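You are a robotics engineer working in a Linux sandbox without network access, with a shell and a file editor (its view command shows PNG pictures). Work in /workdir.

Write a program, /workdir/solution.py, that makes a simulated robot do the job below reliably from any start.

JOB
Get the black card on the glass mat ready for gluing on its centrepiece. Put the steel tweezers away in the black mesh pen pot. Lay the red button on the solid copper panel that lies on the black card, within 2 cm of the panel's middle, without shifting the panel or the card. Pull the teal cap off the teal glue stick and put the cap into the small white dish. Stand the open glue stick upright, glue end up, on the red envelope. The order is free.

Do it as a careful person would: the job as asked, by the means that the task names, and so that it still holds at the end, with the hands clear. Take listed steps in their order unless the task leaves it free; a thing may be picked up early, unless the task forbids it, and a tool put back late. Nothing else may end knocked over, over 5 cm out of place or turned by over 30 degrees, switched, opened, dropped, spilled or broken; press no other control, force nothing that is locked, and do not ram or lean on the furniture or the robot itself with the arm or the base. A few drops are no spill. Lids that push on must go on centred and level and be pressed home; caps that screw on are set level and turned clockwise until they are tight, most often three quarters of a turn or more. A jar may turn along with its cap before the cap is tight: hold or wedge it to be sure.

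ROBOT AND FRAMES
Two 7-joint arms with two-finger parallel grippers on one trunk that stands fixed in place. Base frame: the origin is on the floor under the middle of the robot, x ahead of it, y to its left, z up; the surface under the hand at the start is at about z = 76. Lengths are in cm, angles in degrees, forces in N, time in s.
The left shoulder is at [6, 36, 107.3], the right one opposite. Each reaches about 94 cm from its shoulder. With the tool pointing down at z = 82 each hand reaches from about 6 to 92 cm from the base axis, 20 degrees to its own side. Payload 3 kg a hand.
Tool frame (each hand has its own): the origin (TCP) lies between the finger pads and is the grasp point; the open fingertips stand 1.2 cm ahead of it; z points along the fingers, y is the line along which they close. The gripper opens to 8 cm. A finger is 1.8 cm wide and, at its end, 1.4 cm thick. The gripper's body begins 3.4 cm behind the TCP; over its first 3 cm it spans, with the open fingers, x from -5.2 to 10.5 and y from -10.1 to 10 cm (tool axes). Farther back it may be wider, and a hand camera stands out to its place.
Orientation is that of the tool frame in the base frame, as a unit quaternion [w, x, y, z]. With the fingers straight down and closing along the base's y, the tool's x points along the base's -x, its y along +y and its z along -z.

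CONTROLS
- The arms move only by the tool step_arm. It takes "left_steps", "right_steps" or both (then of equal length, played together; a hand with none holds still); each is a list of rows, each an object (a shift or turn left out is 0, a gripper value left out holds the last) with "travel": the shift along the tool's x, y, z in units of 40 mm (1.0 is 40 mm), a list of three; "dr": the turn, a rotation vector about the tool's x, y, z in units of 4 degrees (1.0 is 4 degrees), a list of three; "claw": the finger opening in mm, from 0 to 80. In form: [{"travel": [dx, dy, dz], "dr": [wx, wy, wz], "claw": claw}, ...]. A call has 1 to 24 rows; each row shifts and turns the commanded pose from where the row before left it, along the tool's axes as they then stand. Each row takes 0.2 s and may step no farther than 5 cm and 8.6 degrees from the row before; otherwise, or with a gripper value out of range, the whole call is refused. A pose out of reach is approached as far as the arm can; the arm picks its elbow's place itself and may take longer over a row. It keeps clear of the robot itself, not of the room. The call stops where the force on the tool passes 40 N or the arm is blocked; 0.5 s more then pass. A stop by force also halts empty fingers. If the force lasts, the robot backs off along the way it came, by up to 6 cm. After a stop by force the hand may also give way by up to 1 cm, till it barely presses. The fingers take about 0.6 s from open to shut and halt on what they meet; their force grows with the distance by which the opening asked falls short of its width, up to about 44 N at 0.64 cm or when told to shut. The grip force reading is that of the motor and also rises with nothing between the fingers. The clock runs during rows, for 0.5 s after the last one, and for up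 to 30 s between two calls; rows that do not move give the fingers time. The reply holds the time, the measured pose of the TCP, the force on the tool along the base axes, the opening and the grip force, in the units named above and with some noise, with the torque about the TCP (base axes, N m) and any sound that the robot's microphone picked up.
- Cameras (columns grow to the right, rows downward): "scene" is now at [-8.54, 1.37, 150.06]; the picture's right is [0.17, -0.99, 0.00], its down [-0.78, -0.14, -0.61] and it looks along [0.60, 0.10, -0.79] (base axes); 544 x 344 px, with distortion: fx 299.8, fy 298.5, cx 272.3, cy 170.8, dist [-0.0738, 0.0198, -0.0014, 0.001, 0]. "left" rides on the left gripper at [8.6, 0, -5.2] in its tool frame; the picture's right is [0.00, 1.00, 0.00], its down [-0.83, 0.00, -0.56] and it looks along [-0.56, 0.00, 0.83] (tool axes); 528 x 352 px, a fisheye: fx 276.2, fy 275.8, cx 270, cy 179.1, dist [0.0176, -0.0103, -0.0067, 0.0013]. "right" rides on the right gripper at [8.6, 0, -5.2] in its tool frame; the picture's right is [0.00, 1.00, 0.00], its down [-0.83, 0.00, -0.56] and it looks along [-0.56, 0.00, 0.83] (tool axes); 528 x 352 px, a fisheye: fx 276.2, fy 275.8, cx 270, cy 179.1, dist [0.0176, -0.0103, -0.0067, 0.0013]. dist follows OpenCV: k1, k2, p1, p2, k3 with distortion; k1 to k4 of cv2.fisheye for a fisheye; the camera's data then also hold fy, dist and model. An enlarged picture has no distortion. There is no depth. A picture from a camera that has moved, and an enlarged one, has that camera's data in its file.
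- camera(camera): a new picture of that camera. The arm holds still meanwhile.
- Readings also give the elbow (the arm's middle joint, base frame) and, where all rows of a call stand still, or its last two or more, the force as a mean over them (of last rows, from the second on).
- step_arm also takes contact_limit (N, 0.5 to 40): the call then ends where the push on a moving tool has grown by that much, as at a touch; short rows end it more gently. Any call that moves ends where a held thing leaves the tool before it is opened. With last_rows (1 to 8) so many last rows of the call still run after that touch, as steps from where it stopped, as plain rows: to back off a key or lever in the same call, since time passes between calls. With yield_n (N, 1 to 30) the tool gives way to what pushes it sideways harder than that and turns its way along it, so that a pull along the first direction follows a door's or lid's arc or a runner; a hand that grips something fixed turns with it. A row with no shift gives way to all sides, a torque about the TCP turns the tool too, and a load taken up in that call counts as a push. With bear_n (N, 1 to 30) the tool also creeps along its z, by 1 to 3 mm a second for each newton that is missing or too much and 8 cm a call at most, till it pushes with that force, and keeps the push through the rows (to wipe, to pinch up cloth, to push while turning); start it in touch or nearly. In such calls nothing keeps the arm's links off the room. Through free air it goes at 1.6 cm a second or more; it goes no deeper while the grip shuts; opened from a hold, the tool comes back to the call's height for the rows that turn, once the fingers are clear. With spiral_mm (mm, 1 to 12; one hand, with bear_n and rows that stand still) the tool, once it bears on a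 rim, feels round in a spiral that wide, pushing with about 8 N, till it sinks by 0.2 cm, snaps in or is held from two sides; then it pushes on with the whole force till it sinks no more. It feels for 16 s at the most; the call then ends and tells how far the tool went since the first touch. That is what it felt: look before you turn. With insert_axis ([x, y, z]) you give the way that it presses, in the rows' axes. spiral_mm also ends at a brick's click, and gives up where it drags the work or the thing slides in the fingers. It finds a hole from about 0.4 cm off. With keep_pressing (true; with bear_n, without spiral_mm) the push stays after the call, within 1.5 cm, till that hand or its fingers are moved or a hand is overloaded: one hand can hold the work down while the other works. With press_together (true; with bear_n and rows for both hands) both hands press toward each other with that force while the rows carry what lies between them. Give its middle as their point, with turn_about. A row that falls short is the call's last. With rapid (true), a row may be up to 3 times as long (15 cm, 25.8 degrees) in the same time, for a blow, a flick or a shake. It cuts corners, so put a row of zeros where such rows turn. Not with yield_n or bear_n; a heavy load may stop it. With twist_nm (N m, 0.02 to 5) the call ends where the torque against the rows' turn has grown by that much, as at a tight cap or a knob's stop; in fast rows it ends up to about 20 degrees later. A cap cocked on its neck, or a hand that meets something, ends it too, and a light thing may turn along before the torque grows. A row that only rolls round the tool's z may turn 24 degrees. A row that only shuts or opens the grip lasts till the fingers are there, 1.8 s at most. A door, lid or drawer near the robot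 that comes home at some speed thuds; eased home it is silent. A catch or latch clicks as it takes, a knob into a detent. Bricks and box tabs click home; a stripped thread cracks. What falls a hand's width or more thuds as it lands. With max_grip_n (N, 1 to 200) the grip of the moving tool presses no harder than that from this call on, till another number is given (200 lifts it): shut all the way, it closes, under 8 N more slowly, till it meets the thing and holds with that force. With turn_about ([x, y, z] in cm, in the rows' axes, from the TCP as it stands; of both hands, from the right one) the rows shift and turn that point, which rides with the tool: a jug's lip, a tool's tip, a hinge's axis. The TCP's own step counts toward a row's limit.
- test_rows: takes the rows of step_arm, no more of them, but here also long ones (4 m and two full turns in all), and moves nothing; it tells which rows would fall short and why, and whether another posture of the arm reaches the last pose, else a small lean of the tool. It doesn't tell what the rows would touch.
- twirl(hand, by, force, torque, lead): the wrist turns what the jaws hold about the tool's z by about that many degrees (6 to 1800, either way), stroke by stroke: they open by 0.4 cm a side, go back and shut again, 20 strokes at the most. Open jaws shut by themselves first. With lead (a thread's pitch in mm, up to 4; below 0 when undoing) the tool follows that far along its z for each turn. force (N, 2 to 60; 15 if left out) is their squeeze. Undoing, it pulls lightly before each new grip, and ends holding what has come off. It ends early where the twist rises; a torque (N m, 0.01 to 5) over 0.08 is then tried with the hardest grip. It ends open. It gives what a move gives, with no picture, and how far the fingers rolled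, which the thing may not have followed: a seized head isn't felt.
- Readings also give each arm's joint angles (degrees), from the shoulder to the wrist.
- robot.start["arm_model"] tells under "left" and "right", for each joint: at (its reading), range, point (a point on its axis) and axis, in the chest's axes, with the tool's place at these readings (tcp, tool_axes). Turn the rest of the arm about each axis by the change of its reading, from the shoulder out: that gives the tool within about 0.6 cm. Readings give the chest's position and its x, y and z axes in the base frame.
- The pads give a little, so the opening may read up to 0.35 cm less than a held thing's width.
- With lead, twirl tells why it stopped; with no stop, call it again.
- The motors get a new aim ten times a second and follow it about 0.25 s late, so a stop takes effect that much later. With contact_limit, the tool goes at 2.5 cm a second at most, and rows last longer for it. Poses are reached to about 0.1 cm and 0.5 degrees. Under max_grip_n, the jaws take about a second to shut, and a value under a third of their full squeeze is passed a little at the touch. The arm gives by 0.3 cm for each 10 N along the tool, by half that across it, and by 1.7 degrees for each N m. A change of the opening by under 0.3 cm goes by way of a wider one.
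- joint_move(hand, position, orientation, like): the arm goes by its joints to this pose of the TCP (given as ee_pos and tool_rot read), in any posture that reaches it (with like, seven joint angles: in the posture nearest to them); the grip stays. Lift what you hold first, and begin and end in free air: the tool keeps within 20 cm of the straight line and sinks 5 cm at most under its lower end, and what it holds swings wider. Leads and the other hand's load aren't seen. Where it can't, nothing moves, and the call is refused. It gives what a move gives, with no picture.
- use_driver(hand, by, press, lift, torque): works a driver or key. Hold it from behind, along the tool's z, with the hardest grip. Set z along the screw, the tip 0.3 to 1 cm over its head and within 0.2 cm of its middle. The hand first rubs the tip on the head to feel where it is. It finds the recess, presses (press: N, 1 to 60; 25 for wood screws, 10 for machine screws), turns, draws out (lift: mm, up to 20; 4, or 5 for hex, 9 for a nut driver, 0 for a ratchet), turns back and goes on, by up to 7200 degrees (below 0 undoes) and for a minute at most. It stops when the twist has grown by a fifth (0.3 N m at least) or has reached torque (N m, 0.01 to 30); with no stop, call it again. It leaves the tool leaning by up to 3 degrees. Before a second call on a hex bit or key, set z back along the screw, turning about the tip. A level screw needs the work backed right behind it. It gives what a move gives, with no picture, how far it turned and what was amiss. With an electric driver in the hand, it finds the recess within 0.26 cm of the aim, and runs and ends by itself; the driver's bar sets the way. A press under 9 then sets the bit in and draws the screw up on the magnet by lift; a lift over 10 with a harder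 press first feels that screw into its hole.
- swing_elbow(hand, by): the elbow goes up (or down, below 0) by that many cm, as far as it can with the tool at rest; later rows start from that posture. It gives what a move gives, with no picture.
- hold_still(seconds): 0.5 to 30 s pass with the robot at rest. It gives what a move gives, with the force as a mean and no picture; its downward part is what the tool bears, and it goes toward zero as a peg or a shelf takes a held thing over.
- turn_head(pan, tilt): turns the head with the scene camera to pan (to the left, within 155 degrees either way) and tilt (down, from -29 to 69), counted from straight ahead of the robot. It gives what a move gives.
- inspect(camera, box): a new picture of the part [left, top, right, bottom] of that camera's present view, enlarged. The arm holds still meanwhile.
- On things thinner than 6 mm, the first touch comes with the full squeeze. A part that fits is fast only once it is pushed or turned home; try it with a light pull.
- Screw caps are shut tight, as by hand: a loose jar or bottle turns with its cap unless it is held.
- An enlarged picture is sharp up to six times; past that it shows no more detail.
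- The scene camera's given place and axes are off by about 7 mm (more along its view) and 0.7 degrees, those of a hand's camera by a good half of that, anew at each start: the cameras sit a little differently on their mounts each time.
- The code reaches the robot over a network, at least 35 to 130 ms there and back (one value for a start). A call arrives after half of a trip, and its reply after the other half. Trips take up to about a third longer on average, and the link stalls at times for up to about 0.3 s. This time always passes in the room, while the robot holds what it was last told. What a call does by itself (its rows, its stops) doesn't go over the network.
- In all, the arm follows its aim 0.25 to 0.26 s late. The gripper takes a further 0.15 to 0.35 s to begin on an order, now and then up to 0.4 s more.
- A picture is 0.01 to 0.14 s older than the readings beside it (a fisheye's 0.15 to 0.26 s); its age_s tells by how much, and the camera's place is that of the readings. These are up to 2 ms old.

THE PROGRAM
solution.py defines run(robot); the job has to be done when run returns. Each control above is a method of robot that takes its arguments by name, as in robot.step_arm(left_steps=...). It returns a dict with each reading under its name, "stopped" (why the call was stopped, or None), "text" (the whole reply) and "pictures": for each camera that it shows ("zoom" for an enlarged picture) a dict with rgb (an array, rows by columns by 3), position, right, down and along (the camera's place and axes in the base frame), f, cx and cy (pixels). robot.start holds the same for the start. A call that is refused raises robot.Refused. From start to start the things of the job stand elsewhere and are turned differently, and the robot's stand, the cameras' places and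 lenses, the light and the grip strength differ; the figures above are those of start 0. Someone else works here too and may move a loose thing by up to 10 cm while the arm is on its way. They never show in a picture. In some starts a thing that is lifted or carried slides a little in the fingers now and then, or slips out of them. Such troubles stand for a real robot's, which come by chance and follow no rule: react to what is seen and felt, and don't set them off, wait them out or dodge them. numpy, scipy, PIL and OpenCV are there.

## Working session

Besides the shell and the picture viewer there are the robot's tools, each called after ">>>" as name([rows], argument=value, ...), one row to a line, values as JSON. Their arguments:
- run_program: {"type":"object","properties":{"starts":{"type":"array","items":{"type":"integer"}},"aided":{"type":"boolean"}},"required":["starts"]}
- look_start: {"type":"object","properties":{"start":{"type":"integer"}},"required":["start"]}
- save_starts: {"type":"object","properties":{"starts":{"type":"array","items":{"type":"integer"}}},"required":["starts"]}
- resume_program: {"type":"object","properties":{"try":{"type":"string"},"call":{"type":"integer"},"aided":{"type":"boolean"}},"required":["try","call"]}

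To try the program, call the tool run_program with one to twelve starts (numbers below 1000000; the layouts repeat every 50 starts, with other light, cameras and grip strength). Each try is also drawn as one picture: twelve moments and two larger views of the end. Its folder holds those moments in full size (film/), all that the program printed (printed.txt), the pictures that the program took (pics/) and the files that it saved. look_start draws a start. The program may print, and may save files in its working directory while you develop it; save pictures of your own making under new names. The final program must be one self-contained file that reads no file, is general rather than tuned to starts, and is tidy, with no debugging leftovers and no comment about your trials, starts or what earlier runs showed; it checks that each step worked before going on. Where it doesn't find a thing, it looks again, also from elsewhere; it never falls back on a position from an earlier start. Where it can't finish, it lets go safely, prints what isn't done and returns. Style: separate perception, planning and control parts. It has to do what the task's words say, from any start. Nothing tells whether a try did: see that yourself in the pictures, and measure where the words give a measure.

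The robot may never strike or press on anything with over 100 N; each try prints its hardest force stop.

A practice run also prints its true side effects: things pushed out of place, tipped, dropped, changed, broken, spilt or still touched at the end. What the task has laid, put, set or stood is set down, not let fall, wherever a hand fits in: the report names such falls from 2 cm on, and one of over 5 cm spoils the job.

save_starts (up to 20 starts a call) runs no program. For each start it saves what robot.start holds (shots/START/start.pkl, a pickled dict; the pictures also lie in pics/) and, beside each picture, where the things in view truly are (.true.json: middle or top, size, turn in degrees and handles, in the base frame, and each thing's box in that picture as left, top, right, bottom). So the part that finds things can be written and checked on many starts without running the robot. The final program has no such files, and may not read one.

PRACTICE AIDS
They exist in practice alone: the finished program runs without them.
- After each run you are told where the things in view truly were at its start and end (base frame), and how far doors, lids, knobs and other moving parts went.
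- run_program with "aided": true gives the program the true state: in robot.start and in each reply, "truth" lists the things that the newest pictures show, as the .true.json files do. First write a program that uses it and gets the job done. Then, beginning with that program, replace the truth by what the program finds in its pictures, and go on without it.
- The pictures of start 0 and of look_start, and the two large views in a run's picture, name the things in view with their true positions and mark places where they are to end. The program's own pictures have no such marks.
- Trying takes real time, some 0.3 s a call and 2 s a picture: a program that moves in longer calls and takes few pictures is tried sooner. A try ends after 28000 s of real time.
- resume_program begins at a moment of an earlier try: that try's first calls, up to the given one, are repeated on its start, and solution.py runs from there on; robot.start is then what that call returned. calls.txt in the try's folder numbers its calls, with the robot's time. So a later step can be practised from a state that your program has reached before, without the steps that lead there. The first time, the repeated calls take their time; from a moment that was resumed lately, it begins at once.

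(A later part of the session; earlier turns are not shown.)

```bash
cd /workdir && cat src/e_job.py
```

```text
# ======================================================================================
# The job
# ======================================================================================

GOALS = {'button': 'the button on the middle of the copper panel',
         'tweezers': 'the tweezers in the pen pot',
         'stick': 'the open glue stick upright on the envelope',
         'cap': 'the cap in the dish'}
PLACES = {'button': 'panel', 'tweezers': 'pot', 'stick': 'envelope', 'cap': 'dish'}
MOST_PICKS = 7  # tries to pick one thing up
PATIENCE = 4    # setbacks in a row before a load is put aside
POOR_GRIP = 4   # the cost from which a better grip on the tweezers is looked for


def has_moved(before, now, tolerance):
    turned = apart(before.pose, now.pose)[1] if now.lying else 180.0 * (before.mouth_up != now.mouth_up)
    pens = max((np.abs(np.subtract(a, b)).max() for a, b in zip(before.pens, now.pens)), default=0.0)
    return level_distance(before.at, now.at) > tolerance or turned > (20.0 if now.name == 'cap' else 8.0) or pens > 1.5


def is_done(name, things):
    thing, place = things.get(name), things.get(PLACES[name])
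    if thing is None or place is None:
        return False
    if name == 'stick':
        offset = np.abs(carry(inverse(place.pose), thing.at[None])[0, :2])
        return thing.upright and not thing.capped and (offset < np.array(ENVELOPE_SIZE) / 2 - STICK_RADIUS).all()
    tolerance = {'button': 1.5, 'tweezers': POT_RADIUS, 'cap': DISH_RADIUS - CAP_RADIUS}[name]
    return level_distance(thing.at, place.at) < tolerance


class Job:
    def __init__(self, robot):
        self.robot = robot
        readings = dict(robot.start)
        self.left, self.right = self.arms = [Arm(robot, side, readings) for side in ('left', 'right')]
        self.eyes = Eyes(robot, self.arms)
        self.things = {}
        self.fallen = {}  # what has slipped and not been set down since, as it was held last
        self.unsure = set()  # what the last survey did not show clearly
        self.setbacks = 0  # in a row
        self.dead_ends = {arm: [] for arm in self.arms}  # postures that an arm did not get to, or saw nothing from
        self.chance = np.random.default_rng(0)

    # ---- Getting an arm somewhere ----------------------------------------------------

    def other(self, arm):
        return self.left if arm is self.right else self.right

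    def room(self, arm, gap=None, skip=None, into=None, mate=None, close_by=False):
        """mate: a posture of the other arm, if not its present one; close_by: the hands work together."""
        things = [thing for name, thing in self.things.items() if name != skip]
        other = self.other(arm)
        balls = other.model.all_balls(other.posture if mate is None else mate)
        return Room(things, arm.model, gap or arm.gap, arm.load, balls, not close_by, into)

    def room_alone(self, arm, **options):
        return self.room(arm, mate=self.other(arm).model.parked, **options)

    def travel(self, arm, posture):
        """To a posture by the joints, or else straight to its pose. Returns whether there was a way."""
        route = plan_swing(self.room(arm), arm.posture, posture)
        if route is not None and all(arm.swing(via) for via in route):
            return True
        glide = plan_glide(self.room(arm), arm.posture, arm.model.poses(posture[None])[0])
        if glide is None or np.abs(glide[1] - posture).max() > 45:
            return False
        arm.move(*glide[0])
        return True

    def swing(self, arm, posture):
        """Travels to a posture; the other arm makes way if need be."""
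        mate = self.other(arm)
        if not (self.travel(arm, posture) or self.travel(mate, mate.model.parked) and self.travel(arm, posture)):
            raise Setback(f'no clear way for the {arm.side} arm')

    def park(self, arm):
        """To its own side, where it is in no way and hides nothing."""
        if np.abs(arm.model.parked - arm.posture).max() > 8:
            self.swing(arm, arm.model.parked)

    def can_follow(self, room, posture, poses, tolerance=0.0):
        postures, followed = room.model.follow(posture[None], path_through(poses, piece_counts(poses))[None])
        return followed[0] and room.slack(postures[0]).min() >= -tolerance

    def go_to(self, arm, poses, postures, room):
        """To the first of the poses, in a posture from which the rest can be followed."""
        mate = self.other(arm)
        if mate.load is None or self.room(arm).arm_slack(postures).min() < 0:
            self.park(mate)
        self.dead_ends[arm].append(postures[0])  # until the arm has got there
        gently = arm.load is not None or np.abs(postures[0] - arm.posture).max() < 25
        glide = plan_glide(self.room(arm), arm.posture, poses[0]) if gently else None
        if (glide and arm.model.strain(glide[1]) < arm.model.strain(postures[0]) + 1.0
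                and self.can_follow(room, glide[1], poses)):
            arm.move(*glide[0])
        else:
            self.swing(arm, postures[0])
            if apart(arm.aim, poses[0])[0] > 0.3:
                arm.move(poses[0])
        self.dead_ends[arm].pop()

    def vary(self, arm, posture):
        """An extra cost, so that what has failed is tried in another way."""
        failures = sum(np.abs(posture - dead_end).max() < 25 for dead_end in self.dead_ends[arm])
        return 2.0 * failures + self.chance.uniform(0, 0.4 * self.setbacks)

    def choose(self, arms, reaches, **room_options):
        """The best arm and reach, with the room that was assumed. arms gives each arm's extra cost."""
        options = []
        for arm, extra in arms.items():
            room = self.room_alone(arm, **room_options)
            rated = rate(reaches, room)[:40]
            if rated:
                in_the_way = self.room(arm).arm_slack(np.array([reach.postures[0] for reach in rated])) < 0
                for reach, crossed in zip(rated, in_the_way):
                    travel = np.abs(reach.postures[0] - arm.posture).max() / 300 + 0.5 * crossed
                    options.append((reach.cost + travel + extra + self.vary(arm, reach.postures[0]), arm, reach, room))
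        if not options:
            raise Setback('no way to reach it clear of other things')
        return min(options, key=lambda option: option[0])[1:]

    def retreat(self, arm, start, length=7.0):
        arm.move(start, plan_retreat(self.room(arm), arm.posture, start, length), step=1.5)

    def back_off(self, arm, opening):
        """Lets go and takes the hand away without touching what it held."""
        arm.open(opening)
        self.retreat(arm, backed(arm.aim, 5.0))

    # ---- Looking ---------------------------------------------------------------------

    def tour(self, arms, kind):
        """Pictures of the desk from the lookouts."""
        if not self.things:
            for arm in self.arms:
                arm.move(*plan_descent(arm.aim))
        views = []
        for arm in arms:
            self.park(self.other(arm))
            if arm.load is None:
                arm.open(8.0)
            for posture, strain in zip(*arm.model.solve(np.array(lookouts(arm.model.sign, kind)))):
                if np.isfinite(strain) and self.room(arm).slack(posture[None])[0] > 0 and self.travel(arm, posture):
                    views.append(self.eyes.take(arm))
        return views

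    def survey(self):
        """Finds everything anew; for what is missing it looks from elsewhere too."""
        arms = [arm for arm in self.arms if arm.load is None] or self.arms
        held = {arm.load.name: arm.load for arm in self.arms if arm.load}
        views, missing = [], set()
        for effort in ('usual', 'elsewhere', 'ends', 'guess'):
            strays = missing | set(self.fallen)
            if effort == 'ends' and not missing & ROLLING:
                continue
            if effort != 'guess':
                views += self.tour(arms, effort)
            believed, known = {**self.fallen, **self.things}, self.eyes.calibrate(views)
            found = self.eyes.survey(views, believed, held, strays, effort == 'guess') if known else {}
            missing = (set(GOALS) | set(PLACES.values())) - set(found) - set(held)
            stick = found.get('stick') or held.get('stick')
            if stick is None or stick.capped:
                missing.discard('cap')
            self.things.update(found)
            if effort != 'guess':
                self.unsure = missing
            if not missing:
                break
        for name in missing:
            print(f'the {name} is nowhere to be seen')
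            self.things.pop(name, None)

    def look_again(self, arm, name):
        """Updates the named thing and what stands near it; returns whether it was seen."""
        seen = self.eyes.close_look(arm, name, self.things)
        self.things.update(seen)
        return name in seen

    def home_in(self, name, arms, make_reaches, prepare=None, **room_options):
        """Goes along a reach up to its last but one pose, looking at the named thing on the way.

        The reach follows small corrections; where the thing has been moved, it is planned anew.
        Returns the arm and the last pose.
        """
        for attempt in range(5):
            if name not in self.things:
                raise LostSight(f'the {name} has not been found')
            arm, reach, room = self.choose(arms, make_reaches(self.things[name]), **room_options)
            poses, planned = reach.poses, self.things[name]
            if prepare:
                prepare(arm)
            self.go_to(arm, poses, reach.postures, room)
            for stage in range(len(poses) - 1):
                seen = self.look_again(arm, name)
                if not seen and stage == 0:
                    self.dead_ends[arm].append(arm.posture)
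                    if self.setbacks < 3 or name in self.unsure:
                        raise LostSight(f'the {name} is not in sight')
                doubtful = not seen and attempt < 2  # if it is there each time from afar, glare or fingers hide it
                now = self.things[name]
                change = now.pose @ inverse(planned.pose) if now.lying else shift(now.at - planned.at)
                ahead = [arm.aim] + [change @ pose for pose in poses[stage + 1:]]
                clear = self.can_follow(self.room(arm, **room_options), arm.posture, ahead, 0.3)
                if doubtful or has_moved(planned, now, 1.0 + 0.25 * attempt) or not clear:
                    print(f'things have changed on the way to the {name}; planning anew')
                    if stage:
                        arm.move(came_from)
                    break
                if len(ahead) == 2:
                    return arm, ahead[-1]
                came_from = arm.aim
                if arm.creep(ahead[1], limit=5.0):
                    arm.move(came_from)
                    raise Setback(f'touched something on the way to the {name}')
        raise Setback(f'could not get lined up with the {name}')

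    # ---- Picking up and setting down -------------------------------------------------

    def trouble_ahead(self, arm, thing):
        """The cost of putting the stick or the tweezers in their place, if this arm picks them up."""
        name, place = thing.name, self.things[PLACES[thing.name]]
        if name not in ('stick', 'tweezers'):
            return 0.0
        last = self.other(arm) if name == 'tweezers' or thing.capped and thing.upright else arm
        room = self.room_alone(last, gap=WIDTH[name][1], skip=name, into=place.name)
        rated = rate(ways_to_place(Thing(name, inverse(last_grip(name))), place), room)
        return rated[0].cost if rated else 10.0

    def kind_of_grip(self, name):
        """The opening and what makes the grips: the usual ones, or in a tight or far place narrower or slanted ones."""
        options = []
        for wider, slant in ((0.0, False), (-0.9, False), (0.9, True)):
            opening = OPENING[name] + wider
            rooms = [self.room_alone(arm, gap=opening, skip=name, into='dish') for arm in self.arms]
            grips = partial(grips_on, opening=opening, mat=self.things['mat'], slant_in=rooms[0] if slant else None)
            costs = [reach.cost for room in rooms for reach in rate(grips(self.things[name]), room)]
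            if costs:
                options.append((min(costs) + abs(wider), opening, grips))
                if name != 'tweezers' or min(costs) < POOR_GRIP:
                    break
        if not options:
            raise Setback(f'the fingers cannot get around the {name}')
        return min(options, key=lambda option: option[0])[1:]

    def barely_holds(self, arm):
        """Whether the capped stick has slid down to the fingertips' corners, which then sink deeper into it."""
        return arm.load.capped and arm.gap < arm.width - 0.03 and self.eyes.hangs_low(arm)

    def pick(self, name):
        arms = {arm: self.trouble_ahead(arm, self.things[name]) for arm in self.arms}
        opening, grips = self.kind_of_grip(name)
        arm, grip = self.home_in(name, arms, grips, lambda arm: arm.open(opening), gap=opening, skip=name, into='dish')
        thing, flat = squared(self.things[name], grip), name in ('button', 'tweezers')
        if flat:
            in_place = not arm.creep(lifted(grip, 0.8)) and arm.feel_down(1.6) and arm.pose[2, 3] < grip[2, 3] + 0.7
            thing = replace(thing, pose=lifted(thing.pose, arm.pose[2, 3] - grip[2, 3]))
        else:
            in_place = not arm.creep(grip)
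        if not (in_place and arm.grip(thing, *WIDTH[name], slowly=flat)):
            self.back_off(arm, opening)
            raise LostSight(f'missed the {name}')
        del self.things[name]
        self.retreat(arm, lifted(arm.aim, 0.6), min(HOVER[name], 7.0))
        if self.barely_holds(arm):
            self.let_go(arm)
            raise Setback(f'the {name} slid in the fingers')
        print(f'holding the {name}')

    def set_down(self, arm, pose):
        """Lowers the load until it rests, near the expected pose, and lets go."""
        name = arm.load.name
        touched = arm.creep(lifted(pose, 0.9), limit=2.5, step=0.25) or arm.feel_down(2.4)
        if not touched or arm.pose[2, 3] - pose[2, 3] > MOST_SLIDE - 0.2:
            arm.move(lifted(arm.aim, 14.0 if name == 'tweezers' else 3.0), step=1.5)
            raise Setback(f'the {name} did not come to rest at the right height')
        if name == 'button':
            arm.move(lifted(arm.aim, 0.2))  # so that the opening fingers do not drag the panel
        self.things[name] = arm.held()
        self.fallen.pop(name, None)
        self.back_off(arm, arm.width + RELEASE[name])
        if not self.look_again(arm, name):
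            raise LostSight(f'the {name} is not where it was set down')
        print(f'set the {name} down')

    def put_in_place(self, arm):
        name = PLACES[arm.load.name]
        _, pose = self.home_in(name, {arm: 0.0}, lambda place: ways_to_place(arm.load, place),
                               gap=arm.width + RELEASE[arm.load.name], into=name)
        self.set_down(arm, pose)

    def put_aside(self, arm):
        """Sets the load down on a bare part of the desk."""
        rooms = [Room(self.things.values(), hand.model, OPENING[arm.load.name]) for hand in self.arms]
        _, reach, room = self.choose({arm: 0.0}, ways_aside(arm.load, self.things, rooms))
        self.go_to(arm, reach.poses, reach.postures, room)
        arm.creep(reach.poses[1])
        self.set_down(arm, reach.poses[2])

    # ---- Work for two hands ----------------------------------------------------------

    def meet(self, holder):
        """Brings the other hand to grip what the holder has. Returns that hand."""
        taker, name = self.other(holder), holder.load.name
        pairs = meetings(holder.load, taker.model.sign, self.things)
        holder_room = self.room_alone(holder)
        firsts = {reach.tag: reach for reach in rate([pair[0] for pair in pairs], holder_room)}
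        seconds = rate([pair[1] for pair in pairs if pair[1].tag in firsts], self.room_alone(taker, gap=OPENING[name]))
        options = [(firsts[second.tag], second) for second in seconds]
        options.sort(key=lambda pair: pair[0].cost + pair[1].cost + self.vary(holder, pair[0].postures[-1]))
        for first, second in options:
            if self.room(taker, mate=first.postures[-1], close_by=True).arm_slack(second.postures).min() >= 0:
                break
        else:
            raise Setback('no room for the hands to meet')
        self.go_to(holder, first.poses[::-1], first.postures[::-1], holder_room)
        if self.barely_holds(holder):
            self.put_aside(holder)
            raise Setback(f'the {name} slid in the fingers')
        taker.open(OPENING[name])
        far = backed(second.poses[0], 6)
        if not self.travel(taker, taker.model.converge(second.postures[:1], far[None], 6)[0][0]):
            raise Setback(f'no clear way for the {taker.side} arm')
        in_thing = inverse(first.poses[-1] @ holder.load.pose) @ second.poses[-1]
        taker.move(second.poses[0])
        holder.load = self.eyes.look_at_load(holder, taker)
        grip = holder.pose @ holder.load.pose @ in_thing
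        if taker.creep(backed(grip, 4.0)) or taker.creep(grip) or not taker.grip(holder.held(), *WIDTH[name]):
            taker.open(OPENING[name])
            taker.move(backed(taker.aim, 12.0), step=1.5)
            raise Setback(f'the {taker.side} hand did not get hold of the {name}')
        return taker

    def hand_over_tweezers(self, holder):
        self.meet(holder)
        holder.open(3.0)
        holder.move(backed(holder.aim, 9.0), step=1.5)

    def pull_cap(self, holder):
        """The other hand takes the stick's body, and the holder draws the cap off."""
        taker = self.meet(holder)
        stick, whole = taker.held(), holder.load
        cap = Thing('cap', inverse(holder.pose) @ stick.pose @ shift((STICK_SHOULDER + CAP_LENGTH / 2) * Z))
        holder.load, holder.heard, axis = None, '', stick.pose[:3, 2]
        try:
            holder.move(shift(1.0 * axis) @ holder.aim, step=0.2)
            holder.move(shift((PULL - 1.0) * axis) @ holder.aim, step=0.6)
        except Setback:
            if 'pop' not in holder.heard:
                holder.open(OPENING['stick'])
                holder.move(backed(holder.aim, 9.0), step=1.5)
                raise
        holder.move(backed(holder.aim, 6.0), step=1.5)
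        parted = 'pop' in holder.heard or holder.gripping and taker.gripping
        holder.load, taker.load.capped = cap if parted else whole, not parted
        holder.check_load()
        taker.check_load()
        print('pulled the cap off')

    # ---- The whole -------------------------------------------------------------------

    def carry_on(self, arm):
        """The next step for what this hand holds."""
        load = arm.load
        if self.setbacks >= PATIENCE + 3:
            self.let_go(arm)
        elif self.setbacks >= PATIENCE or not can_stand(load):
            self.put_aside(arm)
        elif load.name == 'tweezers' and load.pose[2, 0] > -0.8:
            self.hand_over_tweezers(arm)
        elif load.capped and inverse(load.pose)[2, 3] > STICK_SHOULDER:
            self.pull_cap(arm)
        else:
            self.put_in_place(arm)

    def wants_work(self, name):
        """Whether a thing has yet to be put in its place; what fell there by chance is set down properly."""
        thing = self.things.get(name)
        if thing is None or PLACES[name] not in self.things:
            return False
        return not is_done(name, self.things) or name in self.fallen or thing.lying or thing.mouth_up

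    def note_slip(self, thing):
        """Tweezers that hung over the pot's mouth are in the pot, unless they are seen elsewhere."""
        pot = self.things.get('pot')
        if thing.name == 'tweezers' and not thing.lying and pot and level_distance(thing.at, pot.at) < POT_RADIUS:
            fall = thing.at[2] - pot.at[2] - TWEEZERS_LENGTH / 2
            self.things['tweezers'] = replace(thing, pose=lifted(thing.pose, -fall))
        elif thing.name != 'tweezers':
            self.fallen[thing.name] = thing

    def let_go(self, arm):
        """Lowers the load where it is until it rests, and opens the hand."""
        arm.creep(lifted(arm.aim, DESK - arm.aim[2, 3]), limit=2.5)
        self.things[arm.load.name] = arm.held()
        self.back_off(arm, arm.width + RELEASE[arm.load.name])

    def finish(self):
        """Empties the hands, takes them out of the way and tells how the job stands."""
        for step in (self.put_aside, self.let_go, self.park):
            for arm in self.arms:
                if arm.load or step == self.park:
                    try:
                        step(arm)
                    except Setback as setback:
                        print(f'setback: {setback}')
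        for name, goal in GOALS.items():
            print(f'{"done" if is_done(name, self.things) else "NOT done"}: {goal}')

    def work(self):
        picks = dict.fromkeys(GOALS, 0)
        stale, checked = True, False
        while self.setbacks < 3 * PATIENCE:
            holding = [arm for arm in self.arms if arm.load]
            todo = [name for name in GOALS if self.wants_work(name) and picks[name] < MOST_PICKS]
            todo.sort(key=lambda name: picks[name] // 2)  # the other steps may clear the way for one that is stuck
            try:
                for arm in holding:
                    arm.check_load()
                if stale:
                    self.survey()
                    stale, checked = False, True
                    continue
                elif holding:
                    checked = False
                    self.carry_on(max(holding, key=lambda arm: arm.load.name == 'stick'))
                elif todo:
                    self.setbacks = picks[todo[0]]
                    picks[todo[0]] += 1
                    checked = False
                    self.pick(todo[0])
                elif not checked:
                    stale = True
                else:
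                    break
                self.setbacks = 0
            except Setback as setback:
                print(f'setback: {setback}')
                self.setbacks += 1
                stale = stale or isinstance(setback, LostSight)
                if isinstance(setback, Slip):
                    self.note_slip(setback.thing)


def run(robot):
    job = Job(robot)
    job.work()
    job.finish()
```

```bash
cd /workdir && cmp solution.py solution_final_1715.py && cmp solution.py runs/076_start944/solution.py && echo same; sed -n 18,45p runs/076_start944/calls.txt; echo; sed -n 18,45p runs/076_start942/calls.txt; cat dev/spy.py; cat build.sh
```

```text
same
18 32.5 s camera
19 35.4 s joint_move
20 38.4 s joint_move
21 38.8 s camera
22 52.8 s step_arm
23 56.4 s joint_move
24 58.4 s joint_move
25 58.8 s camera
26 64.0 s step_arm
27 64.4 s camera
28 66.3 s step_arm
29 68.7 s step_arm
30 72.9 s step_arm
31 74.1 s step_arm
32 76.2 s step_arm
33 76.6 s camera
34 78.0 s step_arm
35 78.4 s camera
36 80.2 s step_arm
37 83.0 s step_arm
38 83.8 s step_arm
39 85.0 s step_arm
40 87.4 s step_arm
41 87.8 s camera
42 90.6 s step_arm
43 92.8 s joint_move
44 95.1 s joint_move
45 96.4 s joint_move

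18 30.8 s camera
19 33.8 s joint_move
20 36.8 s joint_move
21 37.2 s camera
22 48.8 s step_arm
23 51.0 s step_arm
24 51.4 s camera
25 56.6 s step_arm
26 57.0 s camera
27 59.0 s step_arm
28 61.6 s step_arm
29 63.6 s step_arm
30 64.8 s step_arm
31 67.0 s step_arm
32 67.4 s camera
33 68.9 s step_arm
34 69.3 s camera
35 71.2 s step_arm
36 74.3 s step_arm
37 75.2 s step_arm
38 76.2 s step_arm
39 78.6 s step_arm
40 79.0 s camera
41 81.7 s step_arm
42 82.6 s joint_move
43 84.5 s joint_move
44 86.5 s joint_move
45 87.3 s joint_move
# ---- dev: log every call
import pickle, time, traceback
np.set_printoptions(precision=2,suppress=True,linewidth=200)
_NAMES={'button':'button','tweezers':'steel craft tweezers','pot':'pen pot','stick':'glue stick','cap':'glue stick cap','dish':'small dish','panel':'copper spacer panel','envelope':'red envelope'}
class Spy:
    def __init__(s,robot):
        s.r=robot; s.start=robot.start; s.Refused=robot.Refused; s.n=0; s.log=open('calls.log','w'); s.shots=[]; s.job=None; s.state=dict(robot.start); s.seen={}; s.t0=time.process_time()
    def __getattr__(s,name):
        f=getattr(s.r,name)
        def g(**kw):
            s.n+=1
            try: rep=f(**kw)
            except s.Refused as e:
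                s.log.write(f'{s.n} {name} REFUSED {e}\n'); print(f'[{s.n}] REFUSED {name} {e}'); raise
            s.state.update(rep)
            who=kw.get('hand') or ('left' if 'left_steps' in kw else 'right' if 'right_steps' in kw else None)
            stack=[fr.name for fr in traceback.extract_stack()[:-1] if fr.name not in ('<module>','run','_step','_run','<lambda>')][-4:]
            line=f'{s.n} t={s.state["time_s"]} {name} {">".join(stack)}'
            if who: line+=f' {who} {rep[who+"_ee_pos"]} gap {rep[who+"_finger_gap"]} F {rep[who+"_contact_force"]} J {[round(j) for j in rep[who+"_joint angles"]]} {rep["stopped"] or ""} {rep.get("heard","")}'
            T={t['name']:t for t in rep.get('truth',[])} if rep.get('pictures') else {}
            if rep.get('heard') and rep['heard']!='pop': print(f'[{s.n}] heard {rep["heard"]}')
            if rep.get('pictures'):
                loads={a.side:(a.load.name,a.load.pose.copy(),a.load.capped) for a in s.job.arms if a.load} if s.job else {}
                s.shots.append(dict(n=s.n,kw=kw,stack=stack,pictures=rep['pictures'],truth=T,loads=loads,state={k:v for k,v in s.state.items() if k not in('pictures','truth','text','arm_model')}))
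                for side,(nm,pose,_) in loads.items():
                    t=T.get(_NAMES[nm])
                    if t:
                        tool=read_pose(s.state,side); mid=pose[:3,3]+pose[:3,2]*{'stick':4.35,'button':0.2}.get(nm,0)
                        err=(inverse(tool)@np.r_[t['centre'],1])[:3]-mid
                        line+=f' | {nm} in {side}: off {err} tilt {t["tilt"]}'
                        if np.abs(err).max()>0.4: print(f'[{s.n}] ~~ {nm} in {side} off {err} tilt {t["tilt"]}')
                for nm,t in T.items():
                    if nm in s.seen and np.linalg.norm(np.array(t['centre'])-s.seen[nm])>0.25 and nm not in [_NAMES[k] for k in ('button','tweezers','stick','cap')]+['tweezer leg'] and 'gel pen' not in nm and 'copper o' not in nm and 'chip' not in nm: print(f'[{s.n}] ~~ {nm} moved {s.seen[nm]} -> {t["centre"]}')
                    s.seen[nm]=np.array(t['centre'])
            s.log.write(line+'\n'); s.log.flush()
            return rep
        return g
def _watch(spy):
    # compares what the eyes report with the truth
    def truth_of(): 
        T={}
        for sh in spy.shots: T.update(sh['truth'])
        return T
    def report(kind,found):
        T=truth_of(); out=[]
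        for n,th in found.items():
            t=T.get(_NAMES.get(n))
            if t is None: continue
            mid=th.at+th.pose[:3,2]*(4.35 if n=='stick' else 0); e=level_distance(mid,t['centre'])
            if e>0.5 and (n!='tweezers' or th.upright): out.append(f'{n} seen {mid} true {t["centre"]}')
            if n=='tweezers' and th.upright and th.pose[:3,0]@heading(t['yaw']+180.)<0.995: out.append(f'tweezers turn off {th.pose[:3,0]} yaw {t["yaw"]}')
        if out: print(f'[{spy.n}] ~~ {kind}:','; '.join(out))
        return found
    s0,c0,l0=Eyes.survey,Eyes.close_look,locate
    Eyes.survey=lambda s,*a: report('survey',s0(s,*a)); Eyes.close_look=lambda s,*a: report('look',c0(s,*a))
    def loc(views,shape,*a):
        r=l0(views,shape,*a); spy.log.write(f'     locate {shape.colour} {round(shape.reach,1)} {len(shape.yaws)} {None if r[0] is None else r[0][:3,3]} {r[1]:.2f} / {shape.enough:.2f}\n'); return r
    globals()['locate']=loc
def run(robot):
    spy=Spy(robot)
    if 'locate' in globals(): _watch(spy)
    import builtins; globals()['print']=lambda *a: builtins.print(*a) if str(a[0]).startswith('[') else builtins.print(f'[{spy.n}]',*a)
    try:
        spy.job=job=Job(spy); job.work(); job.finish()
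    finally:
        for sh in spy.shots:
            for p in sh['pictures'].values(): p['rgb']=cv2.imencode('.png',p['rgb'])[1]
        pickle.dump(dict(shots=spy.shots,arm_model=robot.start.get('arm_model')),open('shots.pkl','wb'))
        print('cpu',round(time.process_time()-spy.t0,1))
#!/bin/bash
# build.sh truth|dev|final
cd /workdir
case $1 in
 truth) cat src/a_common.py dev/truth_eyes.py src/c_planning.py src/c2_grips.py src/d_control.py src/e_job.py $2 dev/spy.py > solution.py;;
 dev) cat src/a_common.py src/b*.py src/c_planning.py src/c2_grips.py src/d_control.py src/e_job.py $2 dev/spy.py > solution.py;;
 final) cat src/a_common.py src/b*.py src/c_planning.py src/c2_grips.py src/d_control.py src/e_job.py > solution.py;;
esac
python3 -m py_compile solution.py && wc -l solution.py
```

```bash
cd /workdir && cat > solution.py <<'EOF'
def run(robot):
    print({k: v for k, v in robot.start.items() if k in ('stopped', 'time_s') or any(w in k for w in ('ee_pos', 'contact_force', 'finger_gap', 'tool_rot', 'joint'))})
EOF
```

```text
(no output)
```

>>> resume_program(try="076_start944", call=29)

```text
start 944: the program ran to its end; ended at 69 s after 0 calls; force stops 1, the hardest at 40 N; side effects: none; picture: runs/077_start944/film.png
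truly, at the start (base frame, cm): steel craft tweezers middle [76.6, -12.1, 76.8], turned -122.0 degrees; pen pot middle [36.4, -17.7, 80.9], turned -131.0 degrees; button middle [42.9, 13.3, 76.2], turned 4.0 degrees; copper spacer panel middle [58.7, 9.5, 76.6], turned -93.0 degrees; glue stick middle [45.0, -18.0, 80.3], turned -90.0 degrees; small dish middle [60.3, -14.1, 77.7], turned 85.0 degrees; red envelope middle [29.7, 23.8, 76.0], turned 15.0 degrees; glue stick cap middle [45.0, -18.0, 84.1], turned -90.0 degrees; clear glue cap middle [72.7, 21.1, 78.1], turned -90.0 degrees; red gel pen cap middle [34.5, -20.7, 86.7], turned -131.0 degrees; yellow gel pen cap middle [33.6, -20.0, 86.8], turned -131.0 degrees; white background panel middle [61.5, -30.0, 76.0], turned -92.0 degrees; glass craft mat middle [69.1, 9.7, 76.2], turned -90.0 degrees; copper tree base middle [78.0, 16.0, 76.6], turned -63.0 degrees; wide copper tree tier middle [78.5, 17.2, 76.5], turned -30.0 degrees; black card panel middle [58.7, 9.7, 76.5], turned -94.0 degrees
truly, at the end (base frame, cm): steel craft tweezers middle [76.6, -12.1, 76.8], turned -122.0 degrees; pen pot middle [36.4, -17.7, 80.9], turned -131.0 degrees; button middle [42.9, 13.3, 76.2], turned 4.0 degrees; copper spacer panel middle [58.7, 9.5, 76.6], turned -93.0 degrees; glue stick middle [45.0, -18.0, 80.3], turned -90.0 degrees; small dish middle [60.3, -14.1, 77.7], turned 85.0 degrees; red envelope middle [29.7, 23.8, 76.0], turned 15.0 degrees; black card panel middle [58.7, 9.7, 76.5], turned -94.0 degrees; copper art deco frame middle [59.6, -0.4, 76.5], turned -95.0 degrees; craft glue bottle middle [42.7, -62.0, 77.5], turned -90.0 degrees; glass craft mat middle [69.1, 9.7, 76.2], turned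 -90.0 degrees; clear glue cap middle [72.7, 21.1, 78.1], turned -90.0 degrees; yellow gel pen middle [35.5, -17.9, 82.3], turned -131.0 degrees; glue stick cap middle [45.0, -18.0, 84.1], turned -90.0 degrees; red gel pen middle [36.3, -18.6, 82.3], turned -131.0 degrees; cream card base middle [57.5, -45.5, 76.0], turned -88.0 degrees
truly, parts that move: sliding press bed slides from 0 (shut) to 170 (open) mm: 0 at the start, 0 to 0 on the way, 0 at the end; tweezer leg turns from 0 (shut) to 4 (open) degrees: -0 at the start, -0 to -0 on the way, -0 at the end
{'stopped': 'stopped in row 9 (left hand): the force on the tool passed its limit at 40 N (the readings are from after the stop); the commanded pose is now the measured one', 'time_s': 68.7, 'left_ee_pos': [42.92, 13.35, 77.25], 'left_tool_rot': [0.0, 0.707, 0.707, -0.001], 'left_contact_force': [-0.5, -0.1, -0.5], 'left_finger_gap': 4.19, 'left_joint angles': [17.8, 21.2, 10.1, 147.5, -17.3, 12.1, -45.8], 'right_ee_pos': [36.01, -54.0, 99.98], 'right_tool_rot': [0.0, -0.001, 1.0, 0.001], 'right_contact_force': [0.1, 0.2, -0.3], 'right_finger_gap': 8.02, 'right_joint angles': [-24.5, -30.2, -6.8, 159.5, -4.2, 50.6, -27.8], "left joints allow a turn about the tool's z of": [200.0, -220.0]}
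```

>>> resume_program(try="076_start944", call=30)

```text
start 944: the program ran to its end; ended at 73 s after 0 calls; force stops 1, the hardest at 40 N; side effects: button red is still touched; picture: runs/078_start944/film.png
truly, at the start (base frame, cm): steel craft tweezers middle [76.6, -12.1, 76.8], turned -122.0 degrees; pen pot middle [36.4, -17.7, 80.9], turned -131.0 degrees; button middle [42.9, 13.3, 76.2], turned 4.0 degrees; copper spacer panel middle [58.7, 9.5, 76.6], turned -93.0 degrees; glue stick middle [45.0, -18.0, 80.3], turned -90.0 degrees; small dish middle [60.3, -14.1, 77.7], turned 85.0 degrees; red envelope middle [29.7, 23.8, 76.0], turned 15.0 degrees; glue stick cap middle [45.0, -18.0, 84.1], turned -90.0 degrees; clear glue cap middle [72.7, 21.1, 78.1], turned -90.0 degrees; red gel pen cap middle [34.5, -20.7, 86.7], turned -131.0 degrees; yellow gel pen cap middle [33.6, -20.0, 86.8], turned -131.0 degrees; white background panel middle [61.5, -30.0, 76.0], turned -92.0 degrees; glass craft mat middle [69.1, 9.7, 76.2], turned -90.0 degrees; copper tree base middle [78.0, 16.0, 76.6], turned -63.0 degrees; wide copper tree tier middle [78.5, 17.2, 76.5], turned -30.0 degrees; black card panel middle [58.7, 9.7, 76.5], turned -94.0 degrees
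truly, at the end (base frame, cm): steel craft tweezers middle [76.6, -12.1, 76.8], turned -122.0 degrees; pen pot middle [36.4, -17.7, 80.9], turned -131.0 degrees; button middle [42.9, 13.3, 76.2], turned 5.0 degrees; copper spacer panel middle [58.7, 9.5, 76.6], turned -93.0 degrees; glue stick middle [45.0, -18.0, 80.3], turned -90.0 degrees; small dish middle [60.3, -14.1, 77.7], turned 85.0 degrees; red envelope middle [29.7, 23.8, 76.0], turned 15.0 degrees; black card panel middle [58.7, 9.7, 76.5], turned -94.0 degrees; copper art deco frame middle [59.6, -0.4, 76.5], turned -95.0 degrees; craft glue bottle middle [42.7, -62.0, 77.5], turned -90.0 degrees; glass craft mat middle [69.1, 9.7, 76.2], turned -90.0 degrees; clear glue cap middle [72.7, 21.1, 78.1], turned -90.0 degrees; yellow gel pen middle [35.5, -17.9, 82.3], turned -131.0 degrees; glue stick cap middle [45.0, -18.0, 84.1], turned -90.0 degrees; red gel pen middle [36.3, -18.6, 82.3], turned -131.0 degrees; cream card base middle [57.5, -45.5, 76.0], turned -88.0 degrees
{'stopped': None, 'time_s': 72.9, 'left_ee_pos': [42.93, 13.35, 77.25], 'left_tool_rot': [0.0, 0.707, 0.707, -0.001], 'left_contact_force': [-0.1, -0.1, -0.9], 'left_finger_gap': 2.07, 'left_joint angles': [17.8, 21.2, 10.1, 147.5, -17.4, 12.1, -45.8], 'right_ee_pos': [36.02, -53.98, 99.98], 'right_tool_rot': [0.0, -0.001, 1.0, 0.001], 'right_contact_force': [0.6, 0.6, 0.8], 'right_finger_gap': 8.02, 'right_joint angles': [-24.5, -30.2, -6.8, 159.5, -4.2, 50.6, -27.8], "left joints allow a turn about the tool's z of": [200.0, -220.0]}
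```

```bash
cd /workdir && cp solution_final_1715.py solution.py
```

```text
(no output)
```

```bash
cd /workdir && cat > solution.py <<'EOF'
def run(robot):
    def show(tag, r):
        print(tag, r['left_ee_pos'], r['left_contact_force'], (r['stopped'] or '')[:110])
    show('start', robot.start)
    z0 = robot.start['left_ee_pos'][2]
    for step in (0.1, 0.1, 0.1, 0.1, 0.07, 0.07, 0.07, 0.05, 0.05, 0.05):
        r = robot.step_arm(left_steps=[{'travel': [0, 0, step / 4]}] * min(24, round(1.6 / step)), contact_limit=2.0)
        show(step, r)
        r = robot.step_arm(left_steps=[{'travel': [0, 0, -(z0 - r['left_ee_pos'][2]) / 4]}])
EOF
```

```text
(no output)
```

>>> resume_program(try="076_start944", call=28)

```text
start 944: the program ran to its end; ended at 107 s after 20 calls; force stops 0; side effects: none; picture: runs/079_start944/film.png
truly, at the start (base frame, cm): steel craft tweezers middle [76.6, -12.1, 76.8], turned -122.0 degrees; pen pot middle [36.4, -17.7, 80.9], turned -131.0 degrees; button middle [42.9, 13.3, 76.2], turned 4.0 degrees; copper spacer panel middle [58.7, 9.5, 76.6], turned -93.0 degrees; glue stick middle [45.0, -18.0, 80.3], turned -90.0 degrees; small dish middle [60.3, -14.1, 77.7], turned 85.0 degrees; red envelope middle [29.7, 23.8, 76.0], turned 15.0 degrees; glue stick cap middle [45.0, -18.0, 84.1], turned -90.0 degrees; clear glue cap middle [72.7, 21.1, 78.1], turned -90.0 degrees; red gel pen cap middle [34.5, -20.7, 86.7], turned -131.0 degrees; yellow gel pen cap middle [33.6, -20.0, 86.8], turned -131.0 degrees; white background panel middle [61.5, -30.0, 76.0], turned -92.0 degrees; glass craft mat middle [69.1, 9.7, 76.2], turned -90.0 degrees; copper tree base middle [78.0, 16.0, 76.6],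 turned -63.0 degrees; wide copper tree tier middle [78.5, 17.2, 76.5], turned -30.0 degrees; black card panel middle [58.7, 9.7, 76.5], turned -94.0 degrees
truly, at the end (base frame, cm): steel craft tweezers middle [76.6, -12.1, 76.8], turned -122.0 degrees; pen pot middle [36.4, -17.7, 80.9], turned -131.0 degrees; button middle [42.9, 13.3, 76.2], turned 4.0 degrees; copper spacer panel middle [58.7, 9.5, 76.6], turned -93.0 degrees; glue stick middle [45.0, -18.0, 80.3], turned -90.0 degrees; small dish middle [60.3, -14.1, 77.7], turned 85.0 degrees; red envelope middle [29.7, 23.8, 76.0], turned 15.0 degrees; black card panel middle [58.7, 9.7, 76.5], turned -94.0 degrees; copper art deco frame middle [59.6, -0.4, 76.5], turned -95.0 degrees; craft glue bottle middle [42.7, -62.0, 77.5], turned -90.0 degrees; glass craft mat middle [69.1, 9.7, 76.2], turned -90.0 degrees; clear glue cap middle [72.7, 21.1, 78.1], turned -90.0 degrees; yellow gel pen middle [35.5, -17.9, 82.3], turned -131.0 degrees; glue stick cap middle [45.0, -18.0, 84.1], turned -90.0 degrees; red gel pen middle [36.3, -18.6, 82.3], turned -131.0 degrees; cream card base middle [57.5, -45.5, 76.0], turned -88.0 degrees
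truly, parts that move: sliding press bed slides from 0 (shut) to 170 (open) mm: 0 at the start, 0 to 0 on the way, 0 at the end; tweezer leg turns from 0 (shut) to 4 (open) degrees: -0 at the start, -0 to -0 on the way, -0 at the end
start [42.9, 13.35, 78.0] [-0.3, 0.0, -0.9] 
0.1 [42.92, 13.38, 77.25] [-0.4, 0.7, -1.6] stopped in row 10 (left hand): the force on the tool changed by as much as was asked; the commanded pose now l
0.1 [42.93, 13.4, 77.22] [1.1, -0.8, 0.5] stopped in row 10 (left hand): the force on the tool changed by as much as was asked; the commanded pose now l
0.1 [42.84, 13.39, 77.24] [-0.2, 0.2, 0.4] stopped in row 10 (left hand): the force on the tool changed by as much as was asked; the commanded pose now l
0.1 [42.96, 13.41, 77.23] [0.0, 0.1, 0.1] stopped in row 10 (left hand): the force on the tool changed by as much as was asked; the commanded pose now l
0.07 [42.89, 13.35, 77.23] [0.2, -0.2, 0.7] stopped in row 13 (left hand): the force on the tool changed by as much as was asked; the commanded pose now l
0.07 [42.91, 13.36, 77.23] [0.9, -0.2, -0.5] stopped in row 13 (left hand): the force on the tool changed by as much as was asked; the commanded pose now l
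0.07 [42.93, 13.41, 77.22] [-0.1, 0.0, 0.7] stopped in row 14 (left hand): the force on the tool changed by as much as was asked; the commanded pose now l
0.05 [42.94, 13.35, 77.25] [-0.3, 0.0, 0.4] stopped in row 18 (left hand): the force on the tool changed by as much as was asked; the commanded pose now l
0.05 [42.93, 13.34, 77.22] [0.1, -0.5, 0.2] stopped in row 19 (left hand): the force on the tool changed by as much as was asked; the commanded pose now l
0.05 [42.87, 13.37, 77.23] [0.0, 0.8, -0.1] stopped in row 18 (left hand): the force on the tool changed by as much as was asked; the commanded pose now l
```

```bash
cd /workdir && cp solution.py dev/feel_test.py && cp solution_final_1715.py solution.py; grep -h "feel_down" runs/*/calls.log | grep "pick>" | sed -E 's/.*stopped in row [0-9]+ \((left|right) hand\): //' | cut -c1-70 | sed -E 's/^[0-9]+ t=.*/nostop/' | sort | uniq -c | sort -rn | head -20; grep -h "passed its limit" runs/*/calls.log | cut -c1-260 | tail -20
```

```text
    323 the force on the tool changed by as much as was asked; the commanded p
      3 the force on the tool passed its limit at 40 N (the readings are from 
28 t=78.0 step_arm work>pick>feel_down>creep right [24.7, -1.3, 77.22] gap 4.21 F [-0.1, 0.3, -0.9] J [36, 19, 18, 153, -34, 10, 27] stopped in row 9 (right hand): the force on the tool passed its limit at 40 N (the readings are from after the stop); the comma
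162 t=467.7 step_arm work>pick>home_in>creep left [65.05, 52.24, 83.28] gap 5.0 F [0.1, 0.1, 0.6] J [-17, 29, 4, 126, 31, 5, -43] stopped in row 18 (left hand): the force on the tool passed its limit at 40 N (the readings are from after the stop); the commande
29 t=84.2 step_arm work>pick>feel_down>creep left [35.64, 0.3, 77.38] gap 4.21 F [0.5, 0.4, 1.1] J [32, 25, 14, 148, -7, -2, -24] stopped in row 11 (left hand): the force on the tool passed its limit at 40 N (the readings are from after the stop); the commande
32 t=71.1 step_arm work>pick>feel_down>creep left [35.95, 38.73, 77.32] gap 4.19 F [-0.5, 0.0, 1.2] J [-9, 10, 1, 167, -18, 8, -6] stopped in row 10 (left hand): the force on the tool passed its limit at 40 N (the readings are from after the stop); the command
```

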